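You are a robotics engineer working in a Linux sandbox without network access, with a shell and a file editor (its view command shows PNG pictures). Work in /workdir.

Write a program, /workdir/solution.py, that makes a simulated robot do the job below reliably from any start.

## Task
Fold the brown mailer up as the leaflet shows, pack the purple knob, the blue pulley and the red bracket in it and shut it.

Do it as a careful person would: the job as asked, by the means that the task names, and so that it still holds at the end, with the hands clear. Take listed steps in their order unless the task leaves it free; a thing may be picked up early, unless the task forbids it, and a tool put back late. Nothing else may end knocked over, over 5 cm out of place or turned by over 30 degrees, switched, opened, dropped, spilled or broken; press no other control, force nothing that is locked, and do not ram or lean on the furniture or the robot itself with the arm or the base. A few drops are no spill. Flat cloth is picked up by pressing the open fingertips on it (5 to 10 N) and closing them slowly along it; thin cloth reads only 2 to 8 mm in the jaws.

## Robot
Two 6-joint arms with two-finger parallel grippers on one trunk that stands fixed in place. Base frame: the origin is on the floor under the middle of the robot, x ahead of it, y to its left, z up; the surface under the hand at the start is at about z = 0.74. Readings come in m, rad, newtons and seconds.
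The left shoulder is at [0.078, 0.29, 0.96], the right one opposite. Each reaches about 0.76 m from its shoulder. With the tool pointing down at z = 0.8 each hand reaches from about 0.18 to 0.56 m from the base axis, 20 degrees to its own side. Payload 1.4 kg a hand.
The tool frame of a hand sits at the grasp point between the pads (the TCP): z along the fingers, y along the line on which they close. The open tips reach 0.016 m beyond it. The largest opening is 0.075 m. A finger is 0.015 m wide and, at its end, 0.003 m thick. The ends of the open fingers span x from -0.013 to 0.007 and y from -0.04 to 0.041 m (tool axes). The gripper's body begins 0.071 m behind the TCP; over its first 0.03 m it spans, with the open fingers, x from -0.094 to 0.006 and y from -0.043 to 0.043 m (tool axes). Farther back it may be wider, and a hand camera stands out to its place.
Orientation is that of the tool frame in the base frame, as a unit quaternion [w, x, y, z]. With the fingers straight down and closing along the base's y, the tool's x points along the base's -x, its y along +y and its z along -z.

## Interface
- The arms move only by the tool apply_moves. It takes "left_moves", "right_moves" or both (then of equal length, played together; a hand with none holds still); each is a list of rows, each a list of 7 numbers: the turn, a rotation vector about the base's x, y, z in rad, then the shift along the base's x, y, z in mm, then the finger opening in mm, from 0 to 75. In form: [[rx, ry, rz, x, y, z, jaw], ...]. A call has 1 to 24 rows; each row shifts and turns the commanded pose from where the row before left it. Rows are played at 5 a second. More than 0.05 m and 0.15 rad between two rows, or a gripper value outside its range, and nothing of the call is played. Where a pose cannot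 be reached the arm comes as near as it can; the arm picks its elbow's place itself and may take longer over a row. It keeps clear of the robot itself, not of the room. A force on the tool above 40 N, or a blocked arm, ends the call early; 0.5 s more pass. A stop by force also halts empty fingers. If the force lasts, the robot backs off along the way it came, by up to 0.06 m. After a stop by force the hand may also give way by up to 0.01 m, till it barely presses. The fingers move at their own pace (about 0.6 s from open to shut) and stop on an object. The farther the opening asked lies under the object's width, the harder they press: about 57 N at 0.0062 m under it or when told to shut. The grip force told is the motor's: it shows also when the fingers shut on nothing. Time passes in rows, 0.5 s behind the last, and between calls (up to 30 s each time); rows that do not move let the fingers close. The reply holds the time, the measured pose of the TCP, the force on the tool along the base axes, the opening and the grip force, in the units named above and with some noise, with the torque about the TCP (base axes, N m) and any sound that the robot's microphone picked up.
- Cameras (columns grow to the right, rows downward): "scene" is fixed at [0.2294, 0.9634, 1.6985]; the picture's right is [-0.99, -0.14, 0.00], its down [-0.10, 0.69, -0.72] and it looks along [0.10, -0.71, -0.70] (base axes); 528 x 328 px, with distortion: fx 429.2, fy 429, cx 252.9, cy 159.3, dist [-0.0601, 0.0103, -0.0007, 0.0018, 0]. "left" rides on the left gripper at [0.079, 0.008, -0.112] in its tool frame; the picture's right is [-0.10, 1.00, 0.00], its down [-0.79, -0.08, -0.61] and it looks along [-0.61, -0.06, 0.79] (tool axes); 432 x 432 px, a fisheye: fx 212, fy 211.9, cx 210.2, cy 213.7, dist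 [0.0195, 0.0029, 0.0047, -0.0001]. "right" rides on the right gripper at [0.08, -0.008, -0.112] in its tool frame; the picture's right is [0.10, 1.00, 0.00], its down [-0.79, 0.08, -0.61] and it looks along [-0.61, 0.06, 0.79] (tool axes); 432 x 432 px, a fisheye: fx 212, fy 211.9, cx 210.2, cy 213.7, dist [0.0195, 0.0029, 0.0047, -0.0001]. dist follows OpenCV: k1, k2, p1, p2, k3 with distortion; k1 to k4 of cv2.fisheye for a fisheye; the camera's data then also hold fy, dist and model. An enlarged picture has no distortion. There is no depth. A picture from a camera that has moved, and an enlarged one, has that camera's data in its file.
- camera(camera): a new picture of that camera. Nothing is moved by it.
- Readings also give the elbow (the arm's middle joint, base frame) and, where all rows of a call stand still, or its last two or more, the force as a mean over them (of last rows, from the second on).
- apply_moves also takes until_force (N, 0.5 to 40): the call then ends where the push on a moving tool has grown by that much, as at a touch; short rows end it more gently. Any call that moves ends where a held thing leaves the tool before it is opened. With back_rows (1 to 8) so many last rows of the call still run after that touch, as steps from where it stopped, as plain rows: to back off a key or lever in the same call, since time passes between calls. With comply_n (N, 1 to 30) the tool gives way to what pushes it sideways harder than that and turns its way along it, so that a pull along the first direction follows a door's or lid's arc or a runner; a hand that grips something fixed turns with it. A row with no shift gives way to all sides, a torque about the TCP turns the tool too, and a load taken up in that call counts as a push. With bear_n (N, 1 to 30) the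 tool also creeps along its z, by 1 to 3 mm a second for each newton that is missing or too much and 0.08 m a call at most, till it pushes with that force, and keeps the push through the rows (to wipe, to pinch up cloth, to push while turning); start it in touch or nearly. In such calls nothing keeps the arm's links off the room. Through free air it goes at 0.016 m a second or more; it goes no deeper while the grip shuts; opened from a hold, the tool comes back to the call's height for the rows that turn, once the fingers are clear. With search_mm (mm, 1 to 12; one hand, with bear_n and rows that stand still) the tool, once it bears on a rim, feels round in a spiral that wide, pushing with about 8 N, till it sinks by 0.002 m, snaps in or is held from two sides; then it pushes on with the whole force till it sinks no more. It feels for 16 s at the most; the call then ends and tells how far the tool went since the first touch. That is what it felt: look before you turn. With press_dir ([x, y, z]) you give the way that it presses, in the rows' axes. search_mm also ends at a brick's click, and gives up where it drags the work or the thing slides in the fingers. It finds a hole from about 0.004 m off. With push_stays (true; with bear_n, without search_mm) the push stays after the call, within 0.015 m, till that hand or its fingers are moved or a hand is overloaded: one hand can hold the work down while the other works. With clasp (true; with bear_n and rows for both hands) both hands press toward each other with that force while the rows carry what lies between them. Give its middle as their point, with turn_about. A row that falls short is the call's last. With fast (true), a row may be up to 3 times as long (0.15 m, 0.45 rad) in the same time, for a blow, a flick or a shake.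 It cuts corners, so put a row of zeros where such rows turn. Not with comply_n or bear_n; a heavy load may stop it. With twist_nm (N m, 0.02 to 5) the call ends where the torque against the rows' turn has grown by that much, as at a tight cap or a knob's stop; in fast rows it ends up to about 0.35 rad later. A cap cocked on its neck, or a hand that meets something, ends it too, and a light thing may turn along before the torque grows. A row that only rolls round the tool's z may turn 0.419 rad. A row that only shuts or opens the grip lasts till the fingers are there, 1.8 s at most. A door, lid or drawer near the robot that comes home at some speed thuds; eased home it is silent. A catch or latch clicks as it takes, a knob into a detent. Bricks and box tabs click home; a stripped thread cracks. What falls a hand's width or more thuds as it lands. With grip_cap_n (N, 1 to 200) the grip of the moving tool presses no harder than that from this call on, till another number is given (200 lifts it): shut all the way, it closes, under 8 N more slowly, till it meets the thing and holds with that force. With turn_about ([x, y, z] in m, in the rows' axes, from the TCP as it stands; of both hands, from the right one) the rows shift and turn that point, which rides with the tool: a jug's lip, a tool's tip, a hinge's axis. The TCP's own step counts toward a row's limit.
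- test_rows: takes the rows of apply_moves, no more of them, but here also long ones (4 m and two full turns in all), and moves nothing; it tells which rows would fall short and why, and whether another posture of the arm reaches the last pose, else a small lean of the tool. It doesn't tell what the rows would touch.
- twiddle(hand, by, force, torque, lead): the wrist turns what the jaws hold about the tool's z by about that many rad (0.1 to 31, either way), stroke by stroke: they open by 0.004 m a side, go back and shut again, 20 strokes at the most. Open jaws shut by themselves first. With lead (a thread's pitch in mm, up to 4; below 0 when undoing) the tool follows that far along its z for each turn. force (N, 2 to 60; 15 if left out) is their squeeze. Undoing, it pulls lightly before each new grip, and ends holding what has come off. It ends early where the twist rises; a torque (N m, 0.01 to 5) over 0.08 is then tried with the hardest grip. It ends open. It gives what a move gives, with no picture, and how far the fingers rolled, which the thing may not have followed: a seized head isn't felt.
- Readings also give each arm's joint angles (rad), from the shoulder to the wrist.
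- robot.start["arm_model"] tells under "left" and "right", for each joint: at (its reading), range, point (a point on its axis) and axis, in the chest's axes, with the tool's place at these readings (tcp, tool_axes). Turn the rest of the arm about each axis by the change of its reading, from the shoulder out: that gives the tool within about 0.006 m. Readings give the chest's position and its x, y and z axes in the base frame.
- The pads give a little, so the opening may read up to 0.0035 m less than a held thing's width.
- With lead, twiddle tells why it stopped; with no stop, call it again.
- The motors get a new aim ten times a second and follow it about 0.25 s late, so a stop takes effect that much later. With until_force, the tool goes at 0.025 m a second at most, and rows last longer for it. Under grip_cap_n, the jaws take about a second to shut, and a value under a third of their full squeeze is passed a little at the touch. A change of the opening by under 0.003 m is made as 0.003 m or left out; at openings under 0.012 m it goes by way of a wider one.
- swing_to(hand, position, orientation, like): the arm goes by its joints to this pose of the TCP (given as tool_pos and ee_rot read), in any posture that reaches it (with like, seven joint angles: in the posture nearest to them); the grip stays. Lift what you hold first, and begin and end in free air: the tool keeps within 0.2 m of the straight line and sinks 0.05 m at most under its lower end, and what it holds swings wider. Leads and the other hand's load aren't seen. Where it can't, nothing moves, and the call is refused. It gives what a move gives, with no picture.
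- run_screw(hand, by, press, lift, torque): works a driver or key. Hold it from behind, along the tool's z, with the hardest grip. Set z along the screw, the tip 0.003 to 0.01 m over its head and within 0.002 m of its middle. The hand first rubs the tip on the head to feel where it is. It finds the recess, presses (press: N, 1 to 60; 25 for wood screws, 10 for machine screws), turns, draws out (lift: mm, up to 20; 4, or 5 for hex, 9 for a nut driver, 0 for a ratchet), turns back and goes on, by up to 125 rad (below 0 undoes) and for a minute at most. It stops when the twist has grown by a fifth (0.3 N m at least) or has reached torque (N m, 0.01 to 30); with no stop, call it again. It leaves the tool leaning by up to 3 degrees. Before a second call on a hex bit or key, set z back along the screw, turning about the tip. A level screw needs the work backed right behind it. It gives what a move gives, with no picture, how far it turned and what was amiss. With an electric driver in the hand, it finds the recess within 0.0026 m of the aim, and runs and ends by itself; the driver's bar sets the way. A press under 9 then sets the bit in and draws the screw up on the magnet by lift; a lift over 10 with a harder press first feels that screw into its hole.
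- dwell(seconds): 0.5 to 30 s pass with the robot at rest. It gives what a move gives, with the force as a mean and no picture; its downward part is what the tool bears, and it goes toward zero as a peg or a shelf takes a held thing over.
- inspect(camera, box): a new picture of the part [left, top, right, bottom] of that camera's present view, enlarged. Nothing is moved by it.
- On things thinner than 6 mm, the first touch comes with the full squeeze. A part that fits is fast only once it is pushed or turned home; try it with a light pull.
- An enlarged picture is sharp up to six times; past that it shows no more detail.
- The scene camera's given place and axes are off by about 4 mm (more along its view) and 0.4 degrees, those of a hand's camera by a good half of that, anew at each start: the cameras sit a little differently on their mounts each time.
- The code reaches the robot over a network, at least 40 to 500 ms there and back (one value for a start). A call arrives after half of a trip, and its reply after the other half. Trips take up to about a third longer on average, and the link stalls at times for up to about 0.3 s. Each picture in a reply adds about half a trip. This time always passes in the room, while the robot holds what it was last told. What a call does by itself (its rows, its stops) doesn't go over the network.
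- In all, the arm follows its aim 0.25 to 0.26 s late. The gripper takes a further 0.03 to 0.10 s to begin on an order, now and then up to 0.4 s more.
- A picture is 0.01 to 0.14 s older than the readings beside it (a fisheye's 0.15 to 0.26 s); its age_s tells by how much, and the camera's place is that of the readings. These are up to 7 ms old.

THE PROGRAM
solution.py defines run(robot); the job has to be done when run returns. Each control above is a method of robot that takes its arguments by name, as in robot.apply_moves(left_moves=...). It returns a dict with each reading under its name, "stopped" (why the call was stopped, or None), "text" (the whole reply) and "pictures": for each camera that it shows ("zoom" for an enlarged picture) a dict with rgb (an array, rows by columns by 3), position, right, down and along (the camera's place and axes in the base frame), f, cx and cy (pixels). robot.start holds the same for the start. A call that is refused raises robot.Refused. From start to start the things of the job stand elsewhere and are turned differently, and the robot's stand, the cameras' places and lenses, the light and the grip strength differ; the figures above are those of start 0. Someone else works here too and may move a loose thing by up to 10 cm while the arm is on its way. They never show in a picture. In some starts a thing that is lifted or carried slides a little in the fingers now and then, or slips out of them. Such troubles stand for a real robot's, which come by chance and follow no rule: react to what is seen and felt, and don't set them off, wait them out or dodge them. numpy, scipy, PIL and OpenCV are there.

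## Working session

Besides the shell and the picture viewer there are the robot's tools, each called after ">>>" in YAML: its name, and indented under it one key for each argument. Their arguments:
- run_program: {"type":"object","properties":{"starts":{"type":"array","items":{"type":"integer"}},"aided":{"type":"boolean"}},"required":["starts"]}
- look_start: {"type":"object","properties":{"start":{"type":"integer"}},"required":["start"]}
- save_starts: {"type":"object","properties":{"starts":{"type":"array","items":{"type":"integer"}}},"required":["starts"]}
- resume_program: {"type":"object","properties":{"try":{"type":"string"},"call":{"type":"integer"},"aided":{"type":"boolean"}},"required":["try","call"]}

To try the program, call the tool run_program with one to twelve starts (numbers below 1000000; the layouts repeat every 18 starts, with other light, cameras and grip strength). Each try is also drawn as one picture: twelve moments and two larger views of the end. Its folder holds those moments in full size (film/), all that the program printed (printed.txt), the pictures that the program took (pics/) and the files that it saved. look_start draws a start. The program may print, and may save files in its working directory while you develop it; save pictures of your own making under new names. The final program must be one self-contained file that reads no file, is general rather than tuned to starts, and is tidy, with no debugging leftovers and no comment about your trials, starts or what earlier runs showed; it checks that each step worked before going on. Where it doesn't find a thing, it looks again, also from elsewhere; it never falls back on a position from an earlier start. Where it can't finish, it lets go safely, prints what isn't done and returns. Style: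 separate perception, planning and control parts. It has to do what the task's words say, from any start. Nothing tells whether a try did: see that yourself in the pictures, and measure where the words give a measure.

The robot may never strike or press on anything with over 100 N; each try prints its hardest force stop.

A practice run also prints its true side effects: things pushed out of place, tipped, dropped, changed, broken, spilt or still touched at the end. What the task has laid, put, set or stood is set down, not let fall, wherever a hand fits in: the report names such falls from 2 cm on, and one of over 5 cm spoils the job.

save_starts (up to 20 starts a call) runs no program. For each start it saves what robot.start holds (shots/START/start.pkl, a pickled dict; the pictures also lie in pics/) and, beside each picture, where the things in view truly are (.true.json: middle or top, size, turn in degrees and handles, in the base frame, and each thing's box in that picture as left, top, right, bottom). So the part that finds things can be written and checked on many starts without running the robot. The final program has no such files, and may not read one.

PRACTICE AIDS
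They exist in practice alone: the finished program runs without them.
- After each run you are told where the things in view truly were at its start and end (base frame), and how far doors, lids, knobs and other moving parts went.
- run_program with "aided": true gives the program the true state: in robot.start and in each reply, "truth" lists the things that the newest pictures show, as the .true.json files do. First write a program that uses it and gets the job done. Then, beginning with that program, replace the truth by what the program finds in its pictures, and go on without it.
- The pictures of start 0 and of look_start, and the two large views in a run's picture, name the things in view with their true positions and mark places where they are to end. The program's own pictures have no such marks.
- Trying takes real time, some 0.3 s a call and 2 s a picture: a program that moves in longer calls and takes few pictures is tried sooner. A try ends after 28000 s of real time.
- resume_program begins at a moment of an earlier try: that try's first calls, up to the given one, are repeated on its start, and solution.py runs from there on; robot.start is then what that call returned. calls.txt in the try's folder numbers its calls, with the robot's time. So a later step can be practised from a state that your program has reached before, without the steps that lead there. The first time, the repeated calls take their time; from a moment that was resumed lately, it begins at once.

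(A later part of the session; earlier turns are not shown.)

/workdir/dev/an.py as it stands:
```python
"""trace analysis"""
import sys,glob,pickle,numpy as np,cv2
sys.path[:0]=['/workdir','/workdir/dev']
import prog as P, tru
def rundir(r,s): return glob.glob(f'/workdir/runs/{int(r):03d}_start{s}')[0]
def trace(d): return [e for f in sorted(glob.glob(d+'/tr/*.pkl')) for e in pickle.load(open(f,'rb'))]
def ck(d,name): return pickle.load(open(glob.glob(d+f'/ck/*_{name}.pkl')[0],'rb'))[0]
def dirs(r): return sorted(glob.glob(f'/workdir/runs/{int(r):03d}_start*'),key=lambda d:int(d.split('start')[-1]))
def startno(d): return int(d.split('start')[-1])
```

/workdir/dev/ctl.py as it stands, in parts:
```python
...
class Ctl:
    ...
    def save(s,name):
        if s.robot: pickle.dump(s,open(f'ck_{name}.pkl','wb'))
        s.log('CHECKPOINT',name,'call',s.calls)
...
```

```bash
cd /workdir; sed -n '589,$p' src/7_steps.py; tail -42 runs/100_start543885/calls.txt | cut -c1-260; ls runs/100_start543885/pics | tail -24
```

```text
class Lid:
    """Bends the tuck flap and the wings in and shuts the lid with the tuck flap held back."""

    # The angles of the lid and of the tuck flap, the tool's lean, and its push towards the back wall and downwards.
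    CLOSING = ((5, 110, 0, 0.1, 7), (14, 114, 0, 0.25, 7), (24, 118, -2, 0.5, 6), (36, 122, -8, 0.75, 5), (48, 124, -16, 0.9, 4),
               (60, 124, -24, 1, 3), (69, 123, -30, 0.9, 3), (76, 112, -33, 0.5, 3))

    def __init__(self, bench, hand):
        self.bench, self.hand, self.helper = bench, hand, bench.other(hand)
        self.bent = set()

    def stance(self):
        return {crease: self.bench.box[crease] for crease in ("back", "lid")}

    def hold_lid(self):
        bench, hand, reach = self.bench, self.hand, self.bench.reach(self.hand)
        turn = square_attitude(86, 0, 48)
        tool = make_pose(turn, transform(panel_pose("lid", self.stance()), [LID_U + 85, 66, CARD / 2]) - turn @ PAD_MIDDLE)
        astride = reach.pose(tool, 50, step=20)
        off = astride.backed_off(75)
        bench.move({hand: [reach.beside(off, (-70, 40, 0)), reach.beside(off, (0, 25, 0)), astride]})
        bench.move({hand: [astride.but(jaw=12), astride.but(jaw=0), astride.but(jaw=0), reach.pose(tool, push=down(7))]}, wait=2)
        bench.confirm_hold(hand, "lid", ONE_CARD)

    def bend(self, hand, aims, **options):
        """Moves one hand while the other, which holds the box, pushes against it."""
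        holder = self.bench.other(hand)
        self.bench.move({hand: aims, holder: [holder.aim.but(push=holder.aim.push + 0.8 * (hand.aim.push - aim.push)) for aim in aims]},
                        **options)

    def bend_tuck(self, hand):
        bench, reach = self.bench, self.bench.reach(hand)

        def push(angle, force=0, jaw=50, gap=0):
            folds = {**self.stance(), "tuck": angle}
            turn = square_attitude(np.interp(angle, [0, 90], [80, 74]), np.interp(angle, [0, 20, 50], [10, 8, 0]),
                                   np.interp(angle, [0, 40, 90, 130], [40, 34, 20, 18]))
            tool = behind("tuck", folds, (TUCK_U + 44, 18), turn, jaw, 1, gap)
            return reach.pose(tool, jaw, force * panel_pose("tuck", folds)[:3, 2], 12)

        first, last = push(0, gap=14), push(70)
        bench.move({hand: [reach.beside(first, (-90, 110, 30)), reach.beside(first, (0, 110, 30)), first.but(step=25)]})
        self.bend(hand, [push(0), push(8, 4.5), push(18, 6), push(30, 6), push(44, 6), push(58, 6), push(72, 6), push(86, 5.5),
                         push(100, 5), push(114, 4.5, 44), push(126, 4, 38)], wait=4, tuck=126)
        self.bend(hand, [push(110, 2, 44), push(90, 1), last, reach.beside(last, (0, 90, 20))], tuck=67)

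    def bend_wing(self, hand):
        bench, reach = self.bench, self.bench.reach(hand)

        def push(angle, force=0, jaw=60, gap=0):
            folds = {**self.stance(), "wing": angle}
            turn = square_attitude(84, np.interp(angle, [90, 150], [-2, -9]), np.interp(angle, [90, 150], [54, 56]))
            lever = np.interp(angle, [0, 18, 44, 72, 120, 138], [38, 36, 32, 30, 30, 34])
            tool = behind("wing", folds, (LID_U + 56, WING_V + lever), turn, jaw, 1, gap)
            return reach.pose(tool, jaw, force * panel_pose("wing", folds)[:3, 2], 12)

        first, last = push(0, gap=14), push(90)
        bench.move({hand: [reach.beside(first, (-10, 50, 40)), reach.beside(first, (0, 40, 20)), first.but(step=25)]})
        self.bend(hand, [push(0), push(8, 2.8), push(18, 4), push(30, 4.2), push(44, 4.4), push(58, 4.4), push(72, 4.4), push(86, 4.2),
                         push(103, 3.8), push(120, 3.4, 50), push(138, 2, 36), push(150, 1, 26), push(160, 0, 18)],
                  wait=2, **hand.own_folds(wing=160))
        bench.driver.dwell(6)
        self.bend(hand, [push(140, 1, 34), push(115, 1, 50), last, reach.beside(last, (0, 40, 15))], **hand.own_folds(wing=94))

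    def bend_in(self, hand, flap, bend, view, enough):
        """Bends a flap until a look shows that it stays in."""
        bench = self.bench
        for _ in range(3):
            bend(hand)
            bench.look_out([hand])
            if view is not LOOKOUT:
                bench.expect(**{flap: bench.box[flap]})
                bench.look_out([hand], view)
                bench.move({hand: [bench.reach(hand).pose(LOOKOUT, hand.aim.jaw, step=40)]})
            if bench.box[flap] > enough:
                self.bent.add(flap)
                return
        raise Setback(f"a flap of the lid does not stay bent on the {hand.name} side")

    def bend_flaps(self):
        """The lid can be held only beside a wing that is still flat; after that the front wall is held."""
        bench, hand, helper = self.bench, self.hand, self.helper
        bench.look_out(bench.hands)
        if "tuck" not in self.bent:
            self.hold_lid()
            bench.look([helper])
            self.bend_in(helper, "tuck", self.bend_tuck, LOOKOUT, 48)
        for bender in (helper, hand):
            holder = bench.other(bender)
            if bender.own("wing") not in self.bent:
                if not holder.hold:
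                    take_front_wall(bench, holder, 30)
                self.bend_in(bender, bender.own("wing"), self.bend_wing, PAST_WING, 84)
                bench.release(holder, 50, 75 if holder.hold.thing == "lid" else 50)
                bench.look_out(bench.hands)

    def on_lid(self, angle, force=0, jaw=62, lean=0, gap=0):
        folds = {"back": self.bench.box["back"], "lid": angle}
        tool = behind("lid", folds, (LID_U + 84, -10), square_attitude(-90, lean, 26), jaw, 1, gap)
        return self.bench.reach(self.helper).pose(tool, jaw, down(force), 8)

    def cage(self, lid, tuck, lean, inward=0, downward=0, depth=30, jaw=None):
        tool, jaw = cage_pose(self.bench.box["back"], lid, tuck, lean, depth, jaw)
        return self.bench.reach(self.helper).pose(tool, jaw, (inward, 0, -downward), 10)

    def way_down(self):
        """The aims that lead the tuck flap in, bent no farther than it needs: its spring keeps the lid shut."""
        lid, tuck = self.bench.box["lid"], self.bench.box["tuck"]

        def resistance(angle):
            """A crease that has been bent before yields lightly as far as it was bent."""
            return 1 if lid < 8 else ramp(angle, lid, 2.2 * lid)

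        closing = [self.cage(angle, held, lean, inward, downward * resistance(angle))
                   for angle, held, lean, inward, downward in self.CLOSING if angle > lid + 3]
        return [self.cage(lid, tuck, 0, depth=24, jaw=32), self.cage(lid + 2, 100, 0, 0, 7 * resistance(lid + 2), 25, 32)] + closing

    def hold_down(self):
        """Presses on the top of a side wall, beside the lid's way; else the box would slide away from the tuck flap."""
        bench, hand, reach, turn = self.bench, self.hand, self.bench.reach(self.hand), attitude(0, -12, 36)
        beside = reach.tip((-25, 150, 110), turn)
        for v in (95.5, 92):
            on_wall = reach.tip((-10, v, WALL_HEIGHT), turn, step=5)
            bench.move({hand: [beside, reach.beside(on_wall, (0, 1, 17), 20), on_wall, on_wall.but(push=down(8))]}, wait=1)
            if not hand.is_off_aim():
                bench.move({hand: [on_wall.but(push=down(15))]})
                return [on_wall, reach.beside(on_wall, (0, 1, 17), 20), beside]
        raise Setback("the finger slips off the top of the side wall")

    def lower(self):
        bench, hand, reach = self.bench, self.helper, self.bench.reach(self.helper)
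        aims = self.way_down()
        above = reach.beside(aims[0], (0, 0, 25))
        letting_go = self.hold_down()
        bench.move({hand: [reach.beside(above, (-110, 60, -5)), reach.beside(above, (-60, 10, 10)), above]})
        bench.move({hand: aims}, wait=1, lid=72, tuck=115)
        if hand.tip_error()[2] > 35:
            bench.move({hand: [aim.eased() for aim in aims[::-1]] + [above]}, lid=20, tuck=85)
            self.bent -= {"wing", "wing_r"}
            raise Setback("a wing has met the top of its wall")
        bench.move({hand: [self.on_lid(76, 3, 50, -18), self.on_lid(77, 4)], self.hand: letting_go}, lid=77, tuck=100)

    def press_home(self):
        """Held shut, the lid's crease loses some of its spring."""
        bench, hand = self.bench, self.helper
        bench.move({hand: [self.on_lid(83, 5), self.on_lid(90, 6), self.on_lid(91, 14)]}, lid=91, tuck=92)
        bench.driver.dwell(15)
        bench.move({hand: [self.on_lid(91), self.on_lid(91, gap=50)]})
        bench.look_out(bench.hands)
        if bench.box["lid"] < 86:
            raise Setback("the lid does not stay shut")

    def close(self):
        lid = self.bench.box["lid"]
        if lid < 70:
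            self.bend_flaps()
            self.lower()
        else:
            self.bench.move({self.helper: [self.on_lid(lid, gap=50).but(step=30), self.on_lid(lid)]})
        self.press_home()
483 774.5 s test_rows
484 776.0 s apply_moves
485 776.3 s test_rows
486 781.0 s apply_moves
487 787.7 s dwell
488 787.9 s test_rows
489 790.1 s apply_moves
490 790.4 s test_rows
491 795.9 s apply_moves
492 796.1 s test_rows
493 797.3 s apply_moves
494 797.5 s camera
495 798.2 s test_rows
496 801.5 s apply_moves
497 801.7 s camera
498 802.4 s test_rows
499 805.5 s apply_moves
500 805.8 s test_rows
501 808.5 s apply_moves
502 808.8 s test_rows
503 811.1 s apply_moves
504 811.4 s camera
505 811.8 s camera
506 812.5 s test_rows
507 817.7 s apply_moves
508 817.9 s test_rows
509 819.1 s apply_moves
510 819.3 s test_rows
511 822.5 s apply_moves
512 822.7 s test_rows
513 828.9 s apply_moves
514 829.1 s test_rows
515 831.2 s apply_moves
516 831.5 s test_rows
517 833.4 s apply_moves
518 849.2 s dwell
519 849.4 s test_rows
520 852.2 s apply_moves
521 852.4 s test_rows
522 855.6 s apply_moves
523 855.8 s camera
524 856.2 s camera
492_left.json
492_left.png
495_left.json
495_left.png
505_left.json
505_left.png
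506_right.json
506_right.png
525_right.json
525_right.png
528_right.json
528_right.png
545_right.json
545_right.png
548_right.json
548_right.png
555_left.json
555_left.png
556_right.json
556_right.png
575_left.json
575_left.png
576_right.json
576_right.png
```

View /workdir/view/a.png

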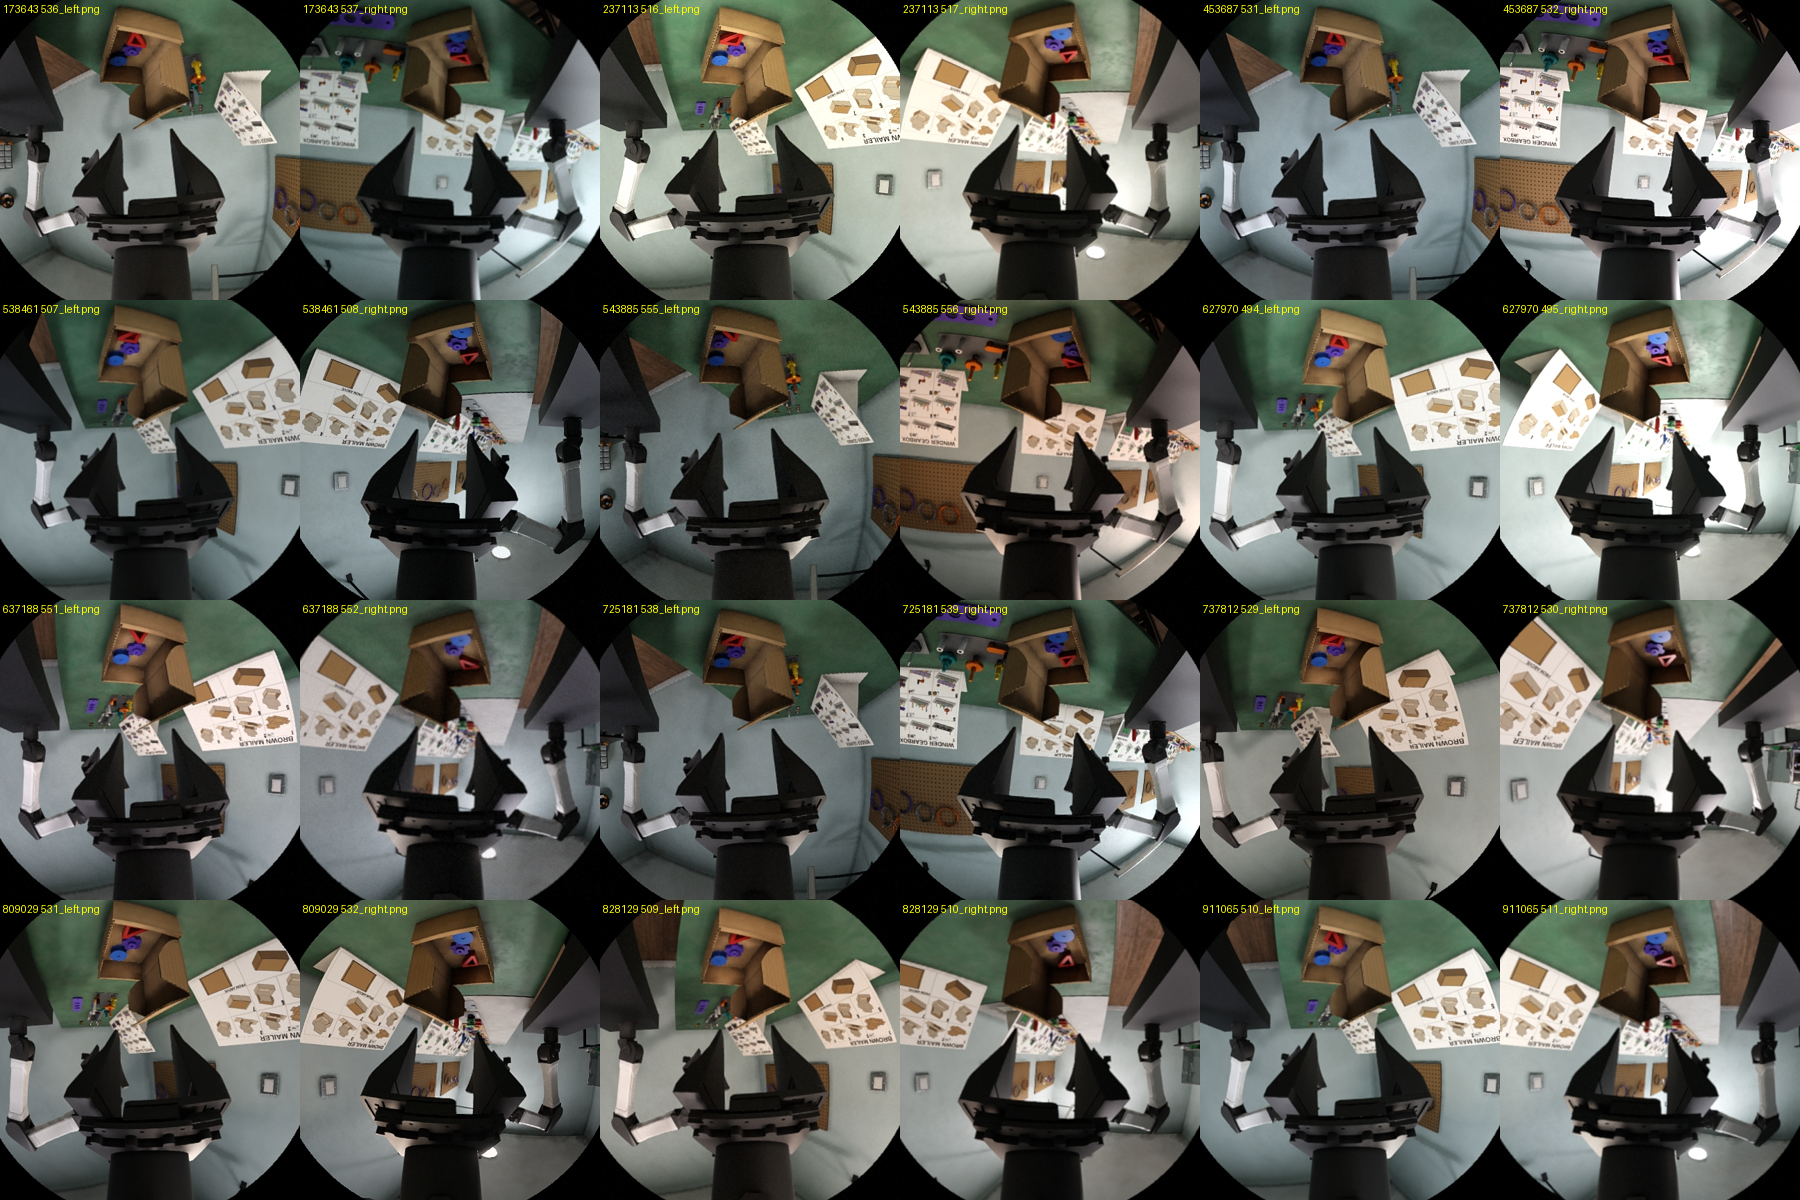

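View /workdir/view/b.png

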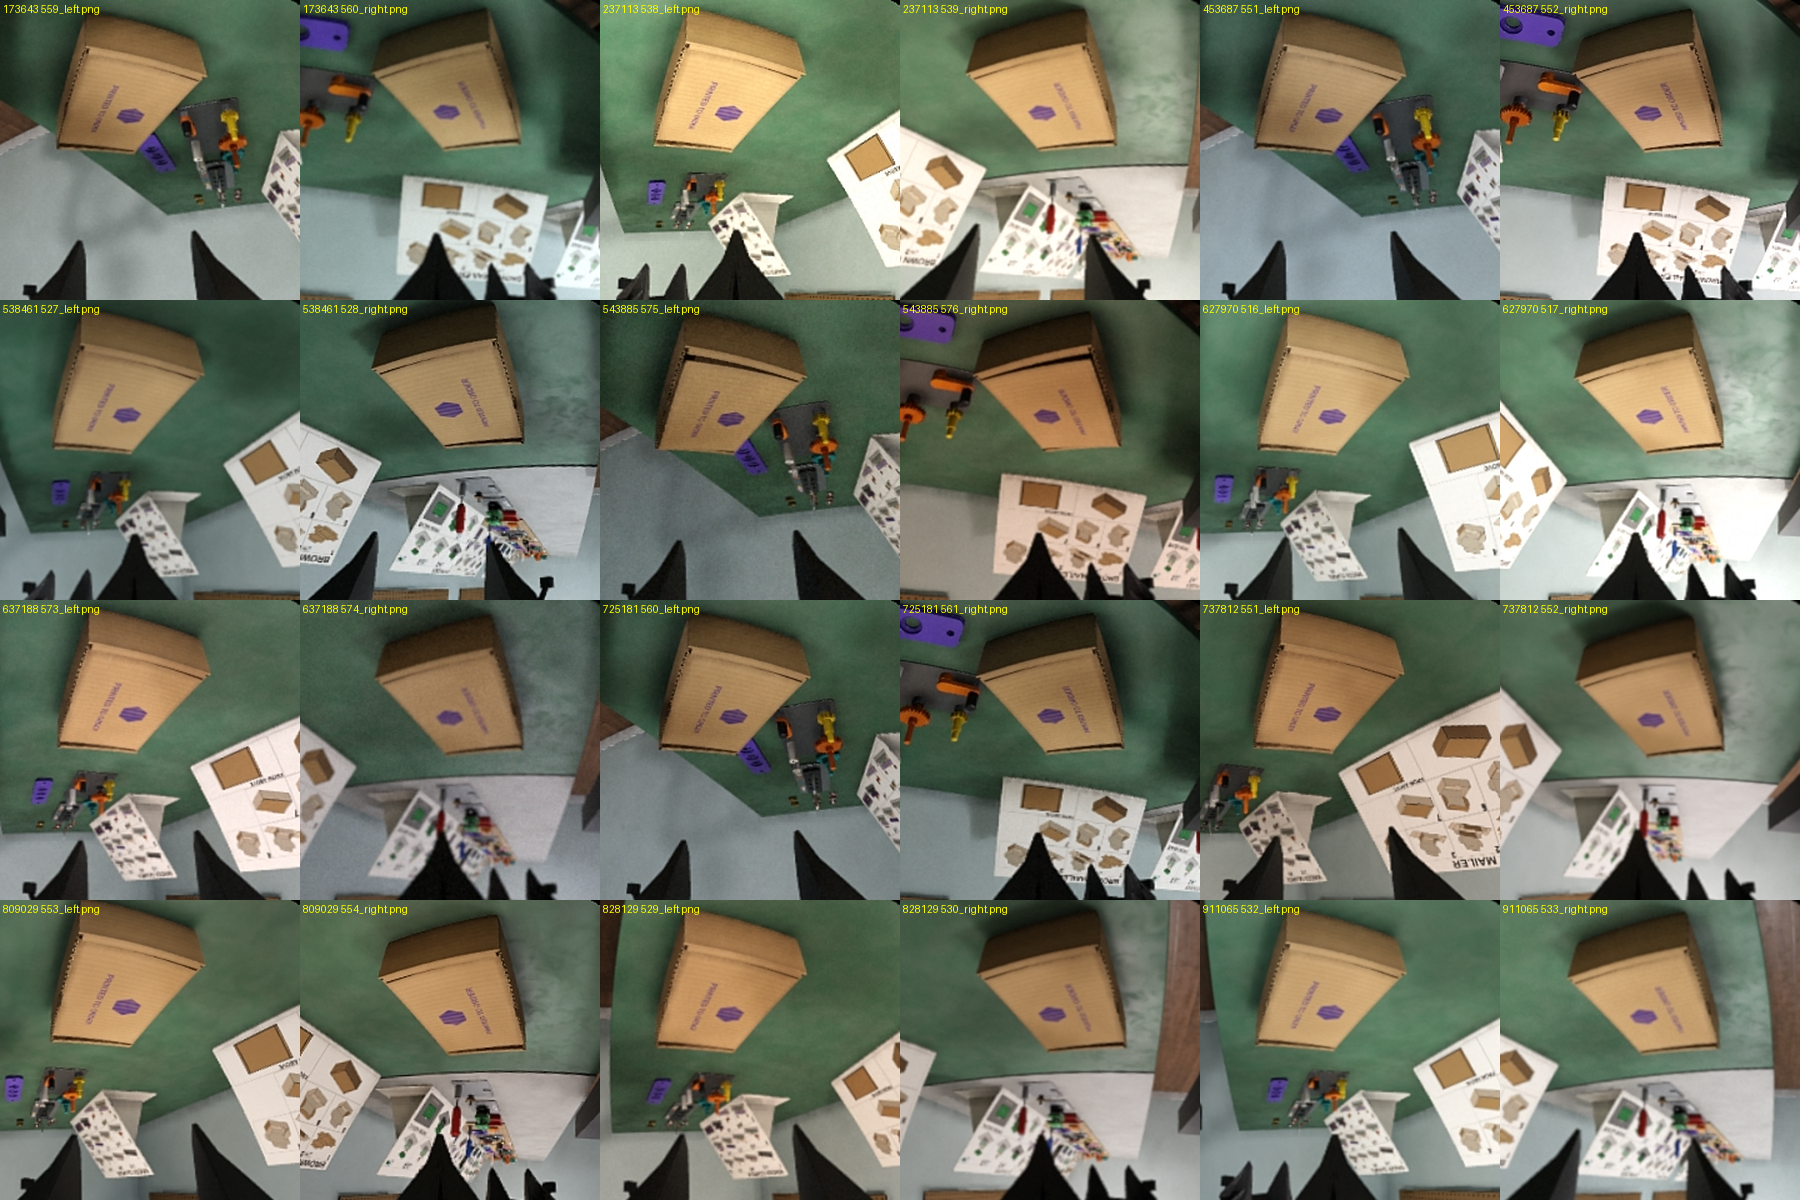

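```bash
cd /workdir; python3 - <<'E'
from PIL import Image, ImageDraw
import glob,os
d='runs/100_start543885/pics/'
F=sorted(f for f in os.listdir(d) if f.endswith('png') and 'scene' not in f)[-30:]
W=Image.new('RGB',(6*310,5*250))
for i,f in enumerate(F):
    im=Image.open(d+f).convert('RGB').crop((90,0,340,202)).resize((310,250),Image.LANCZOS); ImageDraw.Draw(im).text((3,3),f,fill='yellow'); W.paste(im,(310*(i%6),250*(i//6)))
W.save('view/c.png')
E
sed -n '455,588p' src/7_steps.py; grep -n "SLOTS\|slot" src/[1-6]*.py | head -20; ls runs/100_start543885
```

```text
class Porter:
    """Moves the parts: out of the way before the folding, and into the box after it."""

    GRIP_HEIGHT = 2

    def __init__(self, bench, layout):
        self.bench, self.layout = bench, layout
        self.packed, self.carried = [], None

    def others(self, part):
        return [pose for name, pose in self.bench.parts.items() if name != part.name]

    def sight(self, part, hand, enough, within):
        """Looks for a part round the place where it should be."""
        return find_part([self.bench.driver.picture(hand)], part, enough, self.bench.parts[part.name][:3, 3], within)

    def find_dropped(self):
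        if self.carried:
            self.bench.parts[self.carried.name] = Survey(self.bench).search_part(self.carried)
            self.carried = None

    def choose_grasp(self, part, box, refused):
        """The best grasp to which the robot finds the way clear, and that way down to where the hand looks."""
        bench, pose, refused = self.bench, self.bench.parts[part.name], list(refused)
        hand, room, place = self.layout.hand_for(pose), Room(bench.mat, self.others(part), box), pose[:3, 3]
        leans = Room.LEANS + ((-12,) if box is None else ())
        bench.come_forward(bench.other(hand))
        for _ in range(12):
            grasp = room.best_grasp(hand, place, grips_of(part, pose), leans, refused)[0]
            way = grasp.way_from(hand.aim, place, Room.HOVER, Room.OPENING, 40) + [grasp.aim(place, 70, Room.OPENING)]
            if bench.driver.is_clear(hand, way + [grasp.aim(place, 0, Room.OPENING, step=20)]):
                return grasp, way
            refused.append(grasp)
        raise Setback(f"no hand gets at the {part.name}")

    def pick(self, part, box=None):
        """Takes the part from the table and returns the grasp; where the hand cannot make it out, it comes from another side."""
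        bench, blind = self.bench, []
        for _ in range(6):
            believed = bench.parts[part.name]
            grasp, way = self.choose_grasp(part, box, blind)
            bench.move({grasp.hand: way}, wait=2)
            seen = self.sight(part, grasp.hand, ONE_SIGHTING, 160)
            if seen is not None:
                bench.parts[part.name] = seen
                yaw, ahead = min(grips_of(part, seen), key=lambda grip: abs(grip[0] - grasp.yaw))
                if np.linalg.norm((seen - believed)[:3, 3]) < 15 and abs(yaw - grasp.yaw) < 20:
                    grasp = replace(grasp, yaw=yaw, ahead=ahead)
                    if self.grip(part, grasp):
                        return grasp
            bench.move({grasp.hand: [way[-2]]})
            if seen is None:
                bench.parts[part.name] = Survey(bench).search_part(part)
                if np.linalg.norm((bench.parts[part.name] - believed)[:3, 3]) < 15:
                    blind.append(grasp)
        raise Setback(f"the {part.name} cannot be taken")

    def grip(self, part, grasp):
        """Tells whether the jaws hold the part; they shut lightly first, so that a miss does not fling it."""
        bench, hand, place = self.bench, grasp.hand, self.bench.parts[part.name][:3, 3]
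        astride = grasp.aim(place, self.GRIP_HEIGHT, Room.OPENING, step=8)
        bench.move({hand: [grasp.aim(place, 35, Room.OPENING), astride]}, wait=1)
        bench.move({hand: [astride.but(jaw=0)]}, wait=6, grip=10)
        if not A_PART[0] < hand.width < A_PART[1]:
            bench.move({hand: [astride, astride, grasp.aim(place, 35, Room.OPENING)]})
            return False
        bench.move({hand: [hand.aim]}, wait=2)
        self.carried = part
        bench.confirm_hold(hand, part.name, A_PART)
        return True

    def set_down(self, part, grasp, place, yaw, floor=0):
        """Lowers the held part until it stands, opens the jaws a little, leaves and looks where it is."""
        bench, hand = self.bench, grasp.hand
        height = floor + self.GRIP_HEIGHT
        bench.move({hand: [grasp.aim(place, height + 22, step=14), grasp.aim(place, height, step=6),
                           grasp.aim(place, height, push=down(4))]}, wait=1)
        opened = grasp.aim(place, height, hand.width + 9)
        hand.hold = None
        bench.move({hand: [opened.but(jaw=0), opened, opened, grasp.aim(place, 40, opened.jaw, step=12),
                           grasp.aim(place, Room.HOVER, opened.jaw)]}, wait=2)
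        bench.parts[part.name] = on_table(*place[:2], yaw)
        seen = self.sight(part, hand, HALF_HIDDEN, 80)
        if seen is not None:
            bench.parts[part.name], self.carried = seen, None

    def clear_the_way(self):
        self.find_dropped()
        for part in PARTS * 2:
            if self.layout.in_the_way(part, self.bench.parts[part.name]):
                self.put_aside(part)
                self.find_dropped()

    def put_aside(self, part):
        bench = self.bench
        grasp = self.pick(part)
        origin = bench.parts[part.name]
        spot, setting = self.layout.waiting_place(grasp, origin[:3, 3], self.others(part))
        for height in (Room(bench.mat).carrying_height(origin[:3, 3], spot), Room.HOVER):
            lifted = grasp.aim(origin[:3, 3], height, step=14)
            way = [lifted] + setting.way_from(lifted, spot, height, step=20)
            if bench.driver.is_clear(grasp.hand, way):
                break
        bench.move({grasp.hand: way})
        self.set_down(part, setting, spot, heading(origin) + setting.yaw - grasp.yaw)

    def is_inside(self, part):
        u, v, _ = transform(inverse(self.bench.box.pose), self.bench.parts[part.name][:3, 3])
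        return abs(u) < BACK_U and abs(v) < WING_V

    def pack_all(self):
        self.find_dropped()
        for part in PARTS[len(self.packed):]:
            if not self.is_inside(part):
                self.put_in(part)
                self.find_dropped()
            if not self.is_inside(part):
                raise Setback(f"the {part.name} did not land in the box")
            self.packed.append(part)

    def put_in(self, part):
        bench = self.bench
        bench.move({hand: [beside_box(hand, bench.box.pose, Room.OPENING)] for hand in bench.hands})
        grasp = self.pick(part, bench.box.pose)
        hand, helper, origin = grasp.hand, bench.other(grasp.hand), bench.parts[part.name]
        bench.move({hand: [grasp.aim(origin[:3, 3], Room.HOVER, step=14), beside_box(hand, bench.box.pose)]})
        bench.look_out([helper])
        placing, place = packing_grasp(grasp, bench.box.pose, part.slot)
        bench.move({helper: [beside_box(helper, bench.box.pose, Room.OPENING)]})
        bench.move({hand: [placing.aim(place - 6 * bench.box.pose[:3, 0], 80, step=20)]})
        self.set_down(part, placing, place, heading(origin) + placing.yaw - grasp.yaw, CARD)
        bench.move({hand: [beside_box(hand, bench.box.pose, hand.aim.jaw)]})


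src/2_models.py:92:# ahead of the part's middle (None: any turn, at the middle); slot: its place in the box.
src/2_models.py:93:Part = namedtuple("Part", "name hues hull grips slot")
src/5_planning.py:304:def packing_grasp(grasp, frame, slot):
src/5_planning.py:305:    """The grasp that fits between the walls and the lid over a slot, and the place that the part gets by it."""
src/5_planning.py:306:    placing = replace(grasp, yaw=heading(frame), lean=Room.PACKING_LEAN, cant=-0.12 * slot[1])
src/5_planning.py:307:    tip_u = np.clip(slot[0] + placing.overreach(), -16, 7)
src/5_planning.py:308:    return placing, transform(frame, (tip_u - placing.overreach(), slot[1], 0))
calls.txt
film
film.png
pics
printed.txt
solution.py
```

View /workdir/view/c.png

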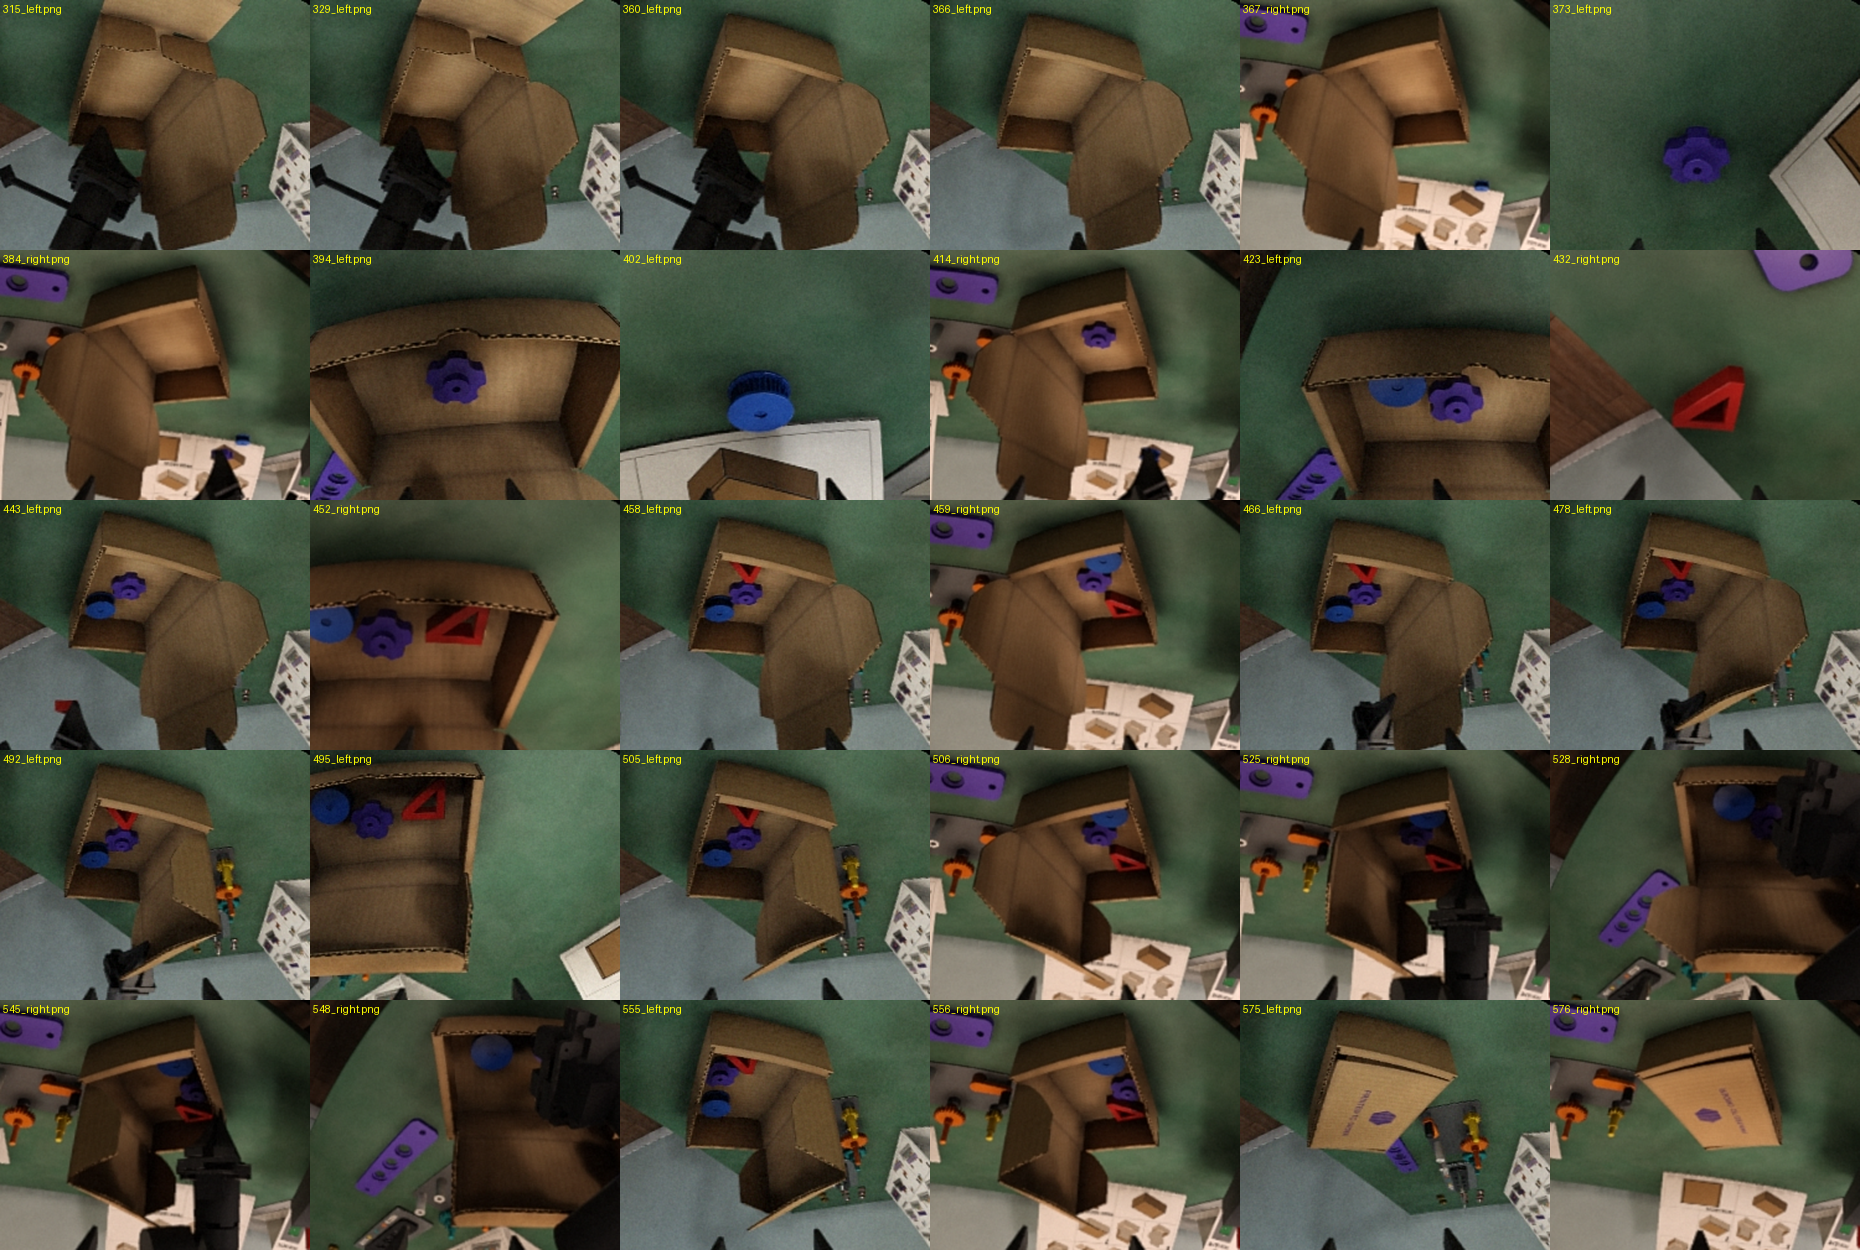

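```bash
cd /workdir; ls -ld --time-style=full-iso runs/100_start*/film.png runs/099_start*/film.png | awk '{print $7,$9}' | cut -c1-8,19- | sort | tr '\n' ' '; echo; cat dev/relook.py | head -50; echo ----; cat dev/retrace.py | head -40; echo ----; cat dev/har.py; echo; cat runs/100_start543885/pics/555_left.json
```

```text
00:00:00 runs/099_start103943/film.png 00:00:00 runs/099_start158983/film.png 00:00:00 runs/099_start212706/film.png 00:00:00 runs/099_start237820/film.png 00:00:00 runs/099_start273422/film.png 00:00:00 runs/099_start294863/film.png 00:00:00 runs/099_start298075/film.png 00:00:00 runs/099_start450969/film.png 00:00:00 runs/099_start478365/film.png 00:00:00 runs/099_start708924/film.png 00:00:00 runs/099_start861802/film.png 00:00:00 runs/099_start898191/film.png 00:00:00 runs/100_start173643/film.png 00:00:00 runs/100_start237113/film.png 00:00:00 runs/100_start453687/film.png 00:00:00 runs/100_start538461/film.png 00:00:00 runs/100_start543885/film.png 00:00:00 runs/100_start627970/film.png 00:00:00 runs/100_start637188/film.png 00:00:00 runs/100_start725181/film.png 00:00:00 runs/100_start737812/film.png 00:00:00 runs/100_start809029/film.png 00:00:00 runs/100_start828129/film.png 00:00:00 runs/100_start911065/film.png 
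"""refit recorded looks with the present code: relook.py RUN:START ... ; prints those that miss a crease by >T"""
import sys,os,time; sys.path.insert(0,'/workdir/dev')
import an,tru,pt,lk,numpy as np; P=an.P
from multiprocessing import Pool
T=float(os.environ.get('T',12))
def one(a):
    r,s=map(int,a.split(':')); out=[]; n=0; t0=time.time()
    for e,pics,tb in lk.looks(an.rundir(r,s)):
        if not e['fit'] or tb is None: continue
        g=P.Box(*e['guess']); sp,fs=e['fit'][2:]; n+=1
        if sp==P.ON_TABLE: g=g.placed(P.laid_flat(g.pose))
        cr=[k for k in P.PANELS if k in fs]; un=[k for k in cr if fs[k]>5 or os.environ.get('ALL')]
        S=P.refit_box(pics,g,sp,cr,un); old=P.Box(*e['box'])
        bad=[f"{pt.SHORT[k]} true{tb[k]:.0f} new{S.box[k]:.0f} old{old[k]:.0f}" for k in cr if max(abs(tb[k]-S.box[k]),abs(tb[k]-old[k]))>T]
        if bad or not P.convincing(S): out.append(f"{a}:{e['call']} {e['tag']} d[{tru.fmt(tru.diff(P,tb,S.box))}] {S.hits} {S.agreement:.2f} "+'; '.join(bad))
    return out,n,time.time()-t0
if __name__=='__main__':
    R=Pool(2).map(one,sys.argv[1:])
    for o,n,t in R:
        for l in o: print(l)
    print('looks',sum(r[1] for r in R),'s/look',sum(r[2] for r in R)/sum(r[1] for r in R))
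----
"""rebuilds lost trace files of a run from its recorded replies: retrace.py RUN START (needs that run's prog.py)"""
import sys,os,glob,shutil,importlib.util
sys.path[:0]=['/workdir','/workdir/dev']
r,s=int(sys.argv[1]),int(sys.argv[2]); d=f'/workdir/runs/{r:03d}_start{s}'; t=f'/tmp/re/{r:03d}_start{s}'
shutil.rmtree(t,ignore_errors=True); os.makedirs(t); os.chdir(t)
import har
last=len(glob.glob(d+'/rec/*.pkl')); ck=sorted(glob.glob(d+'/ck/*second_side.pkl'))[0]
class Refused(Exception): pass
class Dummy:
    start=None; Refused=Refused
    def __getattr__(s,n): return None
go0=har.go
def go(robot):
    har.S['from']=d; har.S['upto']=last; har.record=lambda *a:None
    go0(robot,ck=ck[len('/workdir/runs/'):])
har.go=go
spec=importlib.util.spec_from_file_location('stub',d+'/solution.py'); m=importlib.util.module_from_spec(spec); spec.loader.exec_module(m)
m.run(Dummy())
for f in glob.glob(t+'/tr/*.pkl'):
    if not os.path.exists(d+'/tr/'+os.path.basename(f)): shutil.copy(f,d+'/tr/'); print('restored',os.path.basename(f),os.path.getsize(f)>>20,'MB')
----
"""dev harness: runs prog.py's Job with a trace and checkpoints"""
import sys,os,pickle,time,traceback,numpy as np
sys.path[:0]=['/workdir','/workdir/dev']
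import prog as P
TRACE=[]; S=dict(calls=0,t=0,chunk=0,truth=None,reply=None)
class Spy:
    def __init__(s,robot): s._r=robot; s.start=robot.start; s.Refused=robot.Refused
    def __getattr__(s,name):
        f=getattr(s._r,name)
        def call(**kw):
            S['calls']+=1; n=S['calls']
            if n<=S.get('upto',0):
                name0,kw0,r=pickle.load(open(f"{S['from']}/rec/{n:04d}.pkl",'rb'))
                assert name0==name,(n,name0,name)
                for k in kw:
                    if k.endswith('_moves') and name=='apply_moves' and (np.shape(kw[k])!=np.shape(kw0.get(k)) or np.abs(np.subtract(kw[k],kw0[k])).max()>0.3): print('replay differs at',n,where())
                kw=kw0
                if isinstance(r,str): record(n,name,kw,r); raise s.Refused(r)
            else:
                try: r=f(**kw)
                except s.Refused as e: record(n,name,kw,str(e)); note(name,'REFUSED',e); raise
            record(n,name,kw,r)
            if 't' in r: S['t']=r['t']; S['reply']=r
            if 'truth' in r: S['truth']=r['truth']
            if name=='camera': TRACE.append(dict(kind='raw',call=S['calls'],camera=kw['camera'],data=r['pictures'][kw['camera']],truth=r.get('truth')))
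            if name!='camera' and (r.get('stopped') or r.get('heard') or 'fall short' in r['text']):
                note(name,'stop',r.get('stopped'),'heard',r.get('heard'),r['text'][:400] if name=='test_rows' else '')
            return r
        return call
def record(n,name,kw,r):
    os.makedirs('rec',exist_ok=True)
    pickle.dump((name,kw,r if name=='camera' or isinstance(r,str) else {k:v for k,v in r.items() if k!='pictures'}),open(f'rec/{n:04d}.pkl','wb'))
def where():
    f=sys._getframe(2)
    while f.f_code.co_name in('move','bend','release','look_out','look','sees','_look','_move'): f=f.f_back
    return f'{f.f_code.co_name}:{f.f_lineno}'
def note(*a): TRACE.append(dict(kind='note',call=S['calls'],t=S['t'],text=' '.join(map(str,a))))
def snap(kind,tag,b,**kw):
    r=S['reply'] or {}
    TRACE.append(dict(kind=kind,tag=tag,call=S['calls'],t=S['t'],cpu=time.process_time(),box=(b.box.pose,dict(b.box.folds)),parts=dict(b.parts),truth=S['truth'],
        hands={h.name:dict(tool=h.tool(),aim=h.aim.pose,jaw=h.aim.jaw,push=h.aim.push,width=h.width,hold=h.hold and h.hold.thing,joints=h.joints,camera=h.arm.camera(h.joints),force=r.get(h.name+'_wrist_force')) for h in b.hands},**kw))
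_move0,_look0=P.Bench.move,P.Bench.sees
def _move(b,aims,*a,**k):
    tag=where()
    try: _move0(b,aims,*a,**k)
    finally: snap('move',tag,b,moved=[h.name for h in aims])
def _look(b,hands,*a,**k):
    tag=where(); guess=(b.box.pose,dict(b.box.folds))
    try: return _look0(b,hands,*a,**k)
    finally: snap('look',tag,b,guess=guess,eyes=[h.name for h in hands],fit=S.pop('fit',None))
_refit0=P.refit_box
def _refit(*a,**k):
    s=_refit0(*a,**k); f=(s.hits,s.agreement,a[2],{k:12 if k in a[4] else 5 for k in a[3]}); S['fit']=max(f,S.get('fit',f),key=lambda t:t[0]*t[1]); return s
P.Bench.move,P.Bench.sees,P.refit_box=_move,_look,_refit
def flush():
    if TRACE: os.makedirs('tr',exist_ok=True); pickle.dump(TRACE,open(f"tr/{S['calls']:04d}.pkl",'wb')); TRACE.clear()
def checkpoint(job,name):
    d=job.bench.driver; r=d.robot; d.robot=None; os.makedirs('ck',exist_ok=True)
    pickle.dump((job,S['calls']),open(f"ck/{S['calls']:04d}_{name}.pkl",'wb')); d.robot=r; flush()
def go(robot,ck=None,until=None,fix=None,attempts=None,at=None):
    """at=(RUN,START,CALL): replay from the last checkpoint before CALL with recorded replies, then go on live"""
    spy=Spy(robot)
    import glob,shutil
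    if at:
        d=glob.glob(f'/workdir/runs/{at[0]:03d}_*start{at[1]}')[0]; S['from']=d; S['upto']=at[2]
        c=max(x for x in glob.glob(d+'/ck/*.pkl') if int(os.path.basename(x)[:4])<=at[2]); ck=c[len('/workdir/runs/'):]
        os.makedirs('ck',exist_ok=True); shutil.copy(c,'ck/')
    if ck:
        job,S['calls']=pickle.load(open(glob.glob(f'/workdir/runs/{ck}*')[0],'rb')); job.bench.driver.robot=spy
        if fix: fix(job)
    else: job=P.Job(spy)
    if attempts: P.Job.ATTEMPTS=attempts
    attempt0,recover0=P.Job.attempt,P.Job.recover
    class Halt(Exception): pass
    def attempt(self,name,step):
        ok=attempt0(self,name,step); note('STEP',name,ok); snap('step',name,self.bench)
        if ok:
            self.done+=1; checkpoint(self,step.__name__); self.done-=1
        if step.__name__==until: raise Halt
        return ok
    def recover(self):
        note('SETBACK',repr(sys.exc_info()[1])); flush(); return recover0(self)
    P.Job.attempt,P.Job.recover=attempt,recover
    try: job.run()
    except Halt: pass
    except Exception: note('CRASH',traceback.format_exc()); print(traceback.format_exc()[-500:])
    finally: flush(); print('t',S['t'],'calls',S['calls'],'cpu',round(time.process_time()))

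{"position": [0.2637, 0.3116, 1.0049], "right": [0.9028, 0.4086, 0.1345], "down": [-0.1076, -0.0882, 0.9903], "along": [0.4165, -0.9085, -0.0357], "f": 212.0, "cx": 210.2, "cy": 213.7, "fy": 211.9, "dist": [0.0195, 0.0029, 0.0047, -0.0001], "model": "fisheye", "age_s": 0.222}
```

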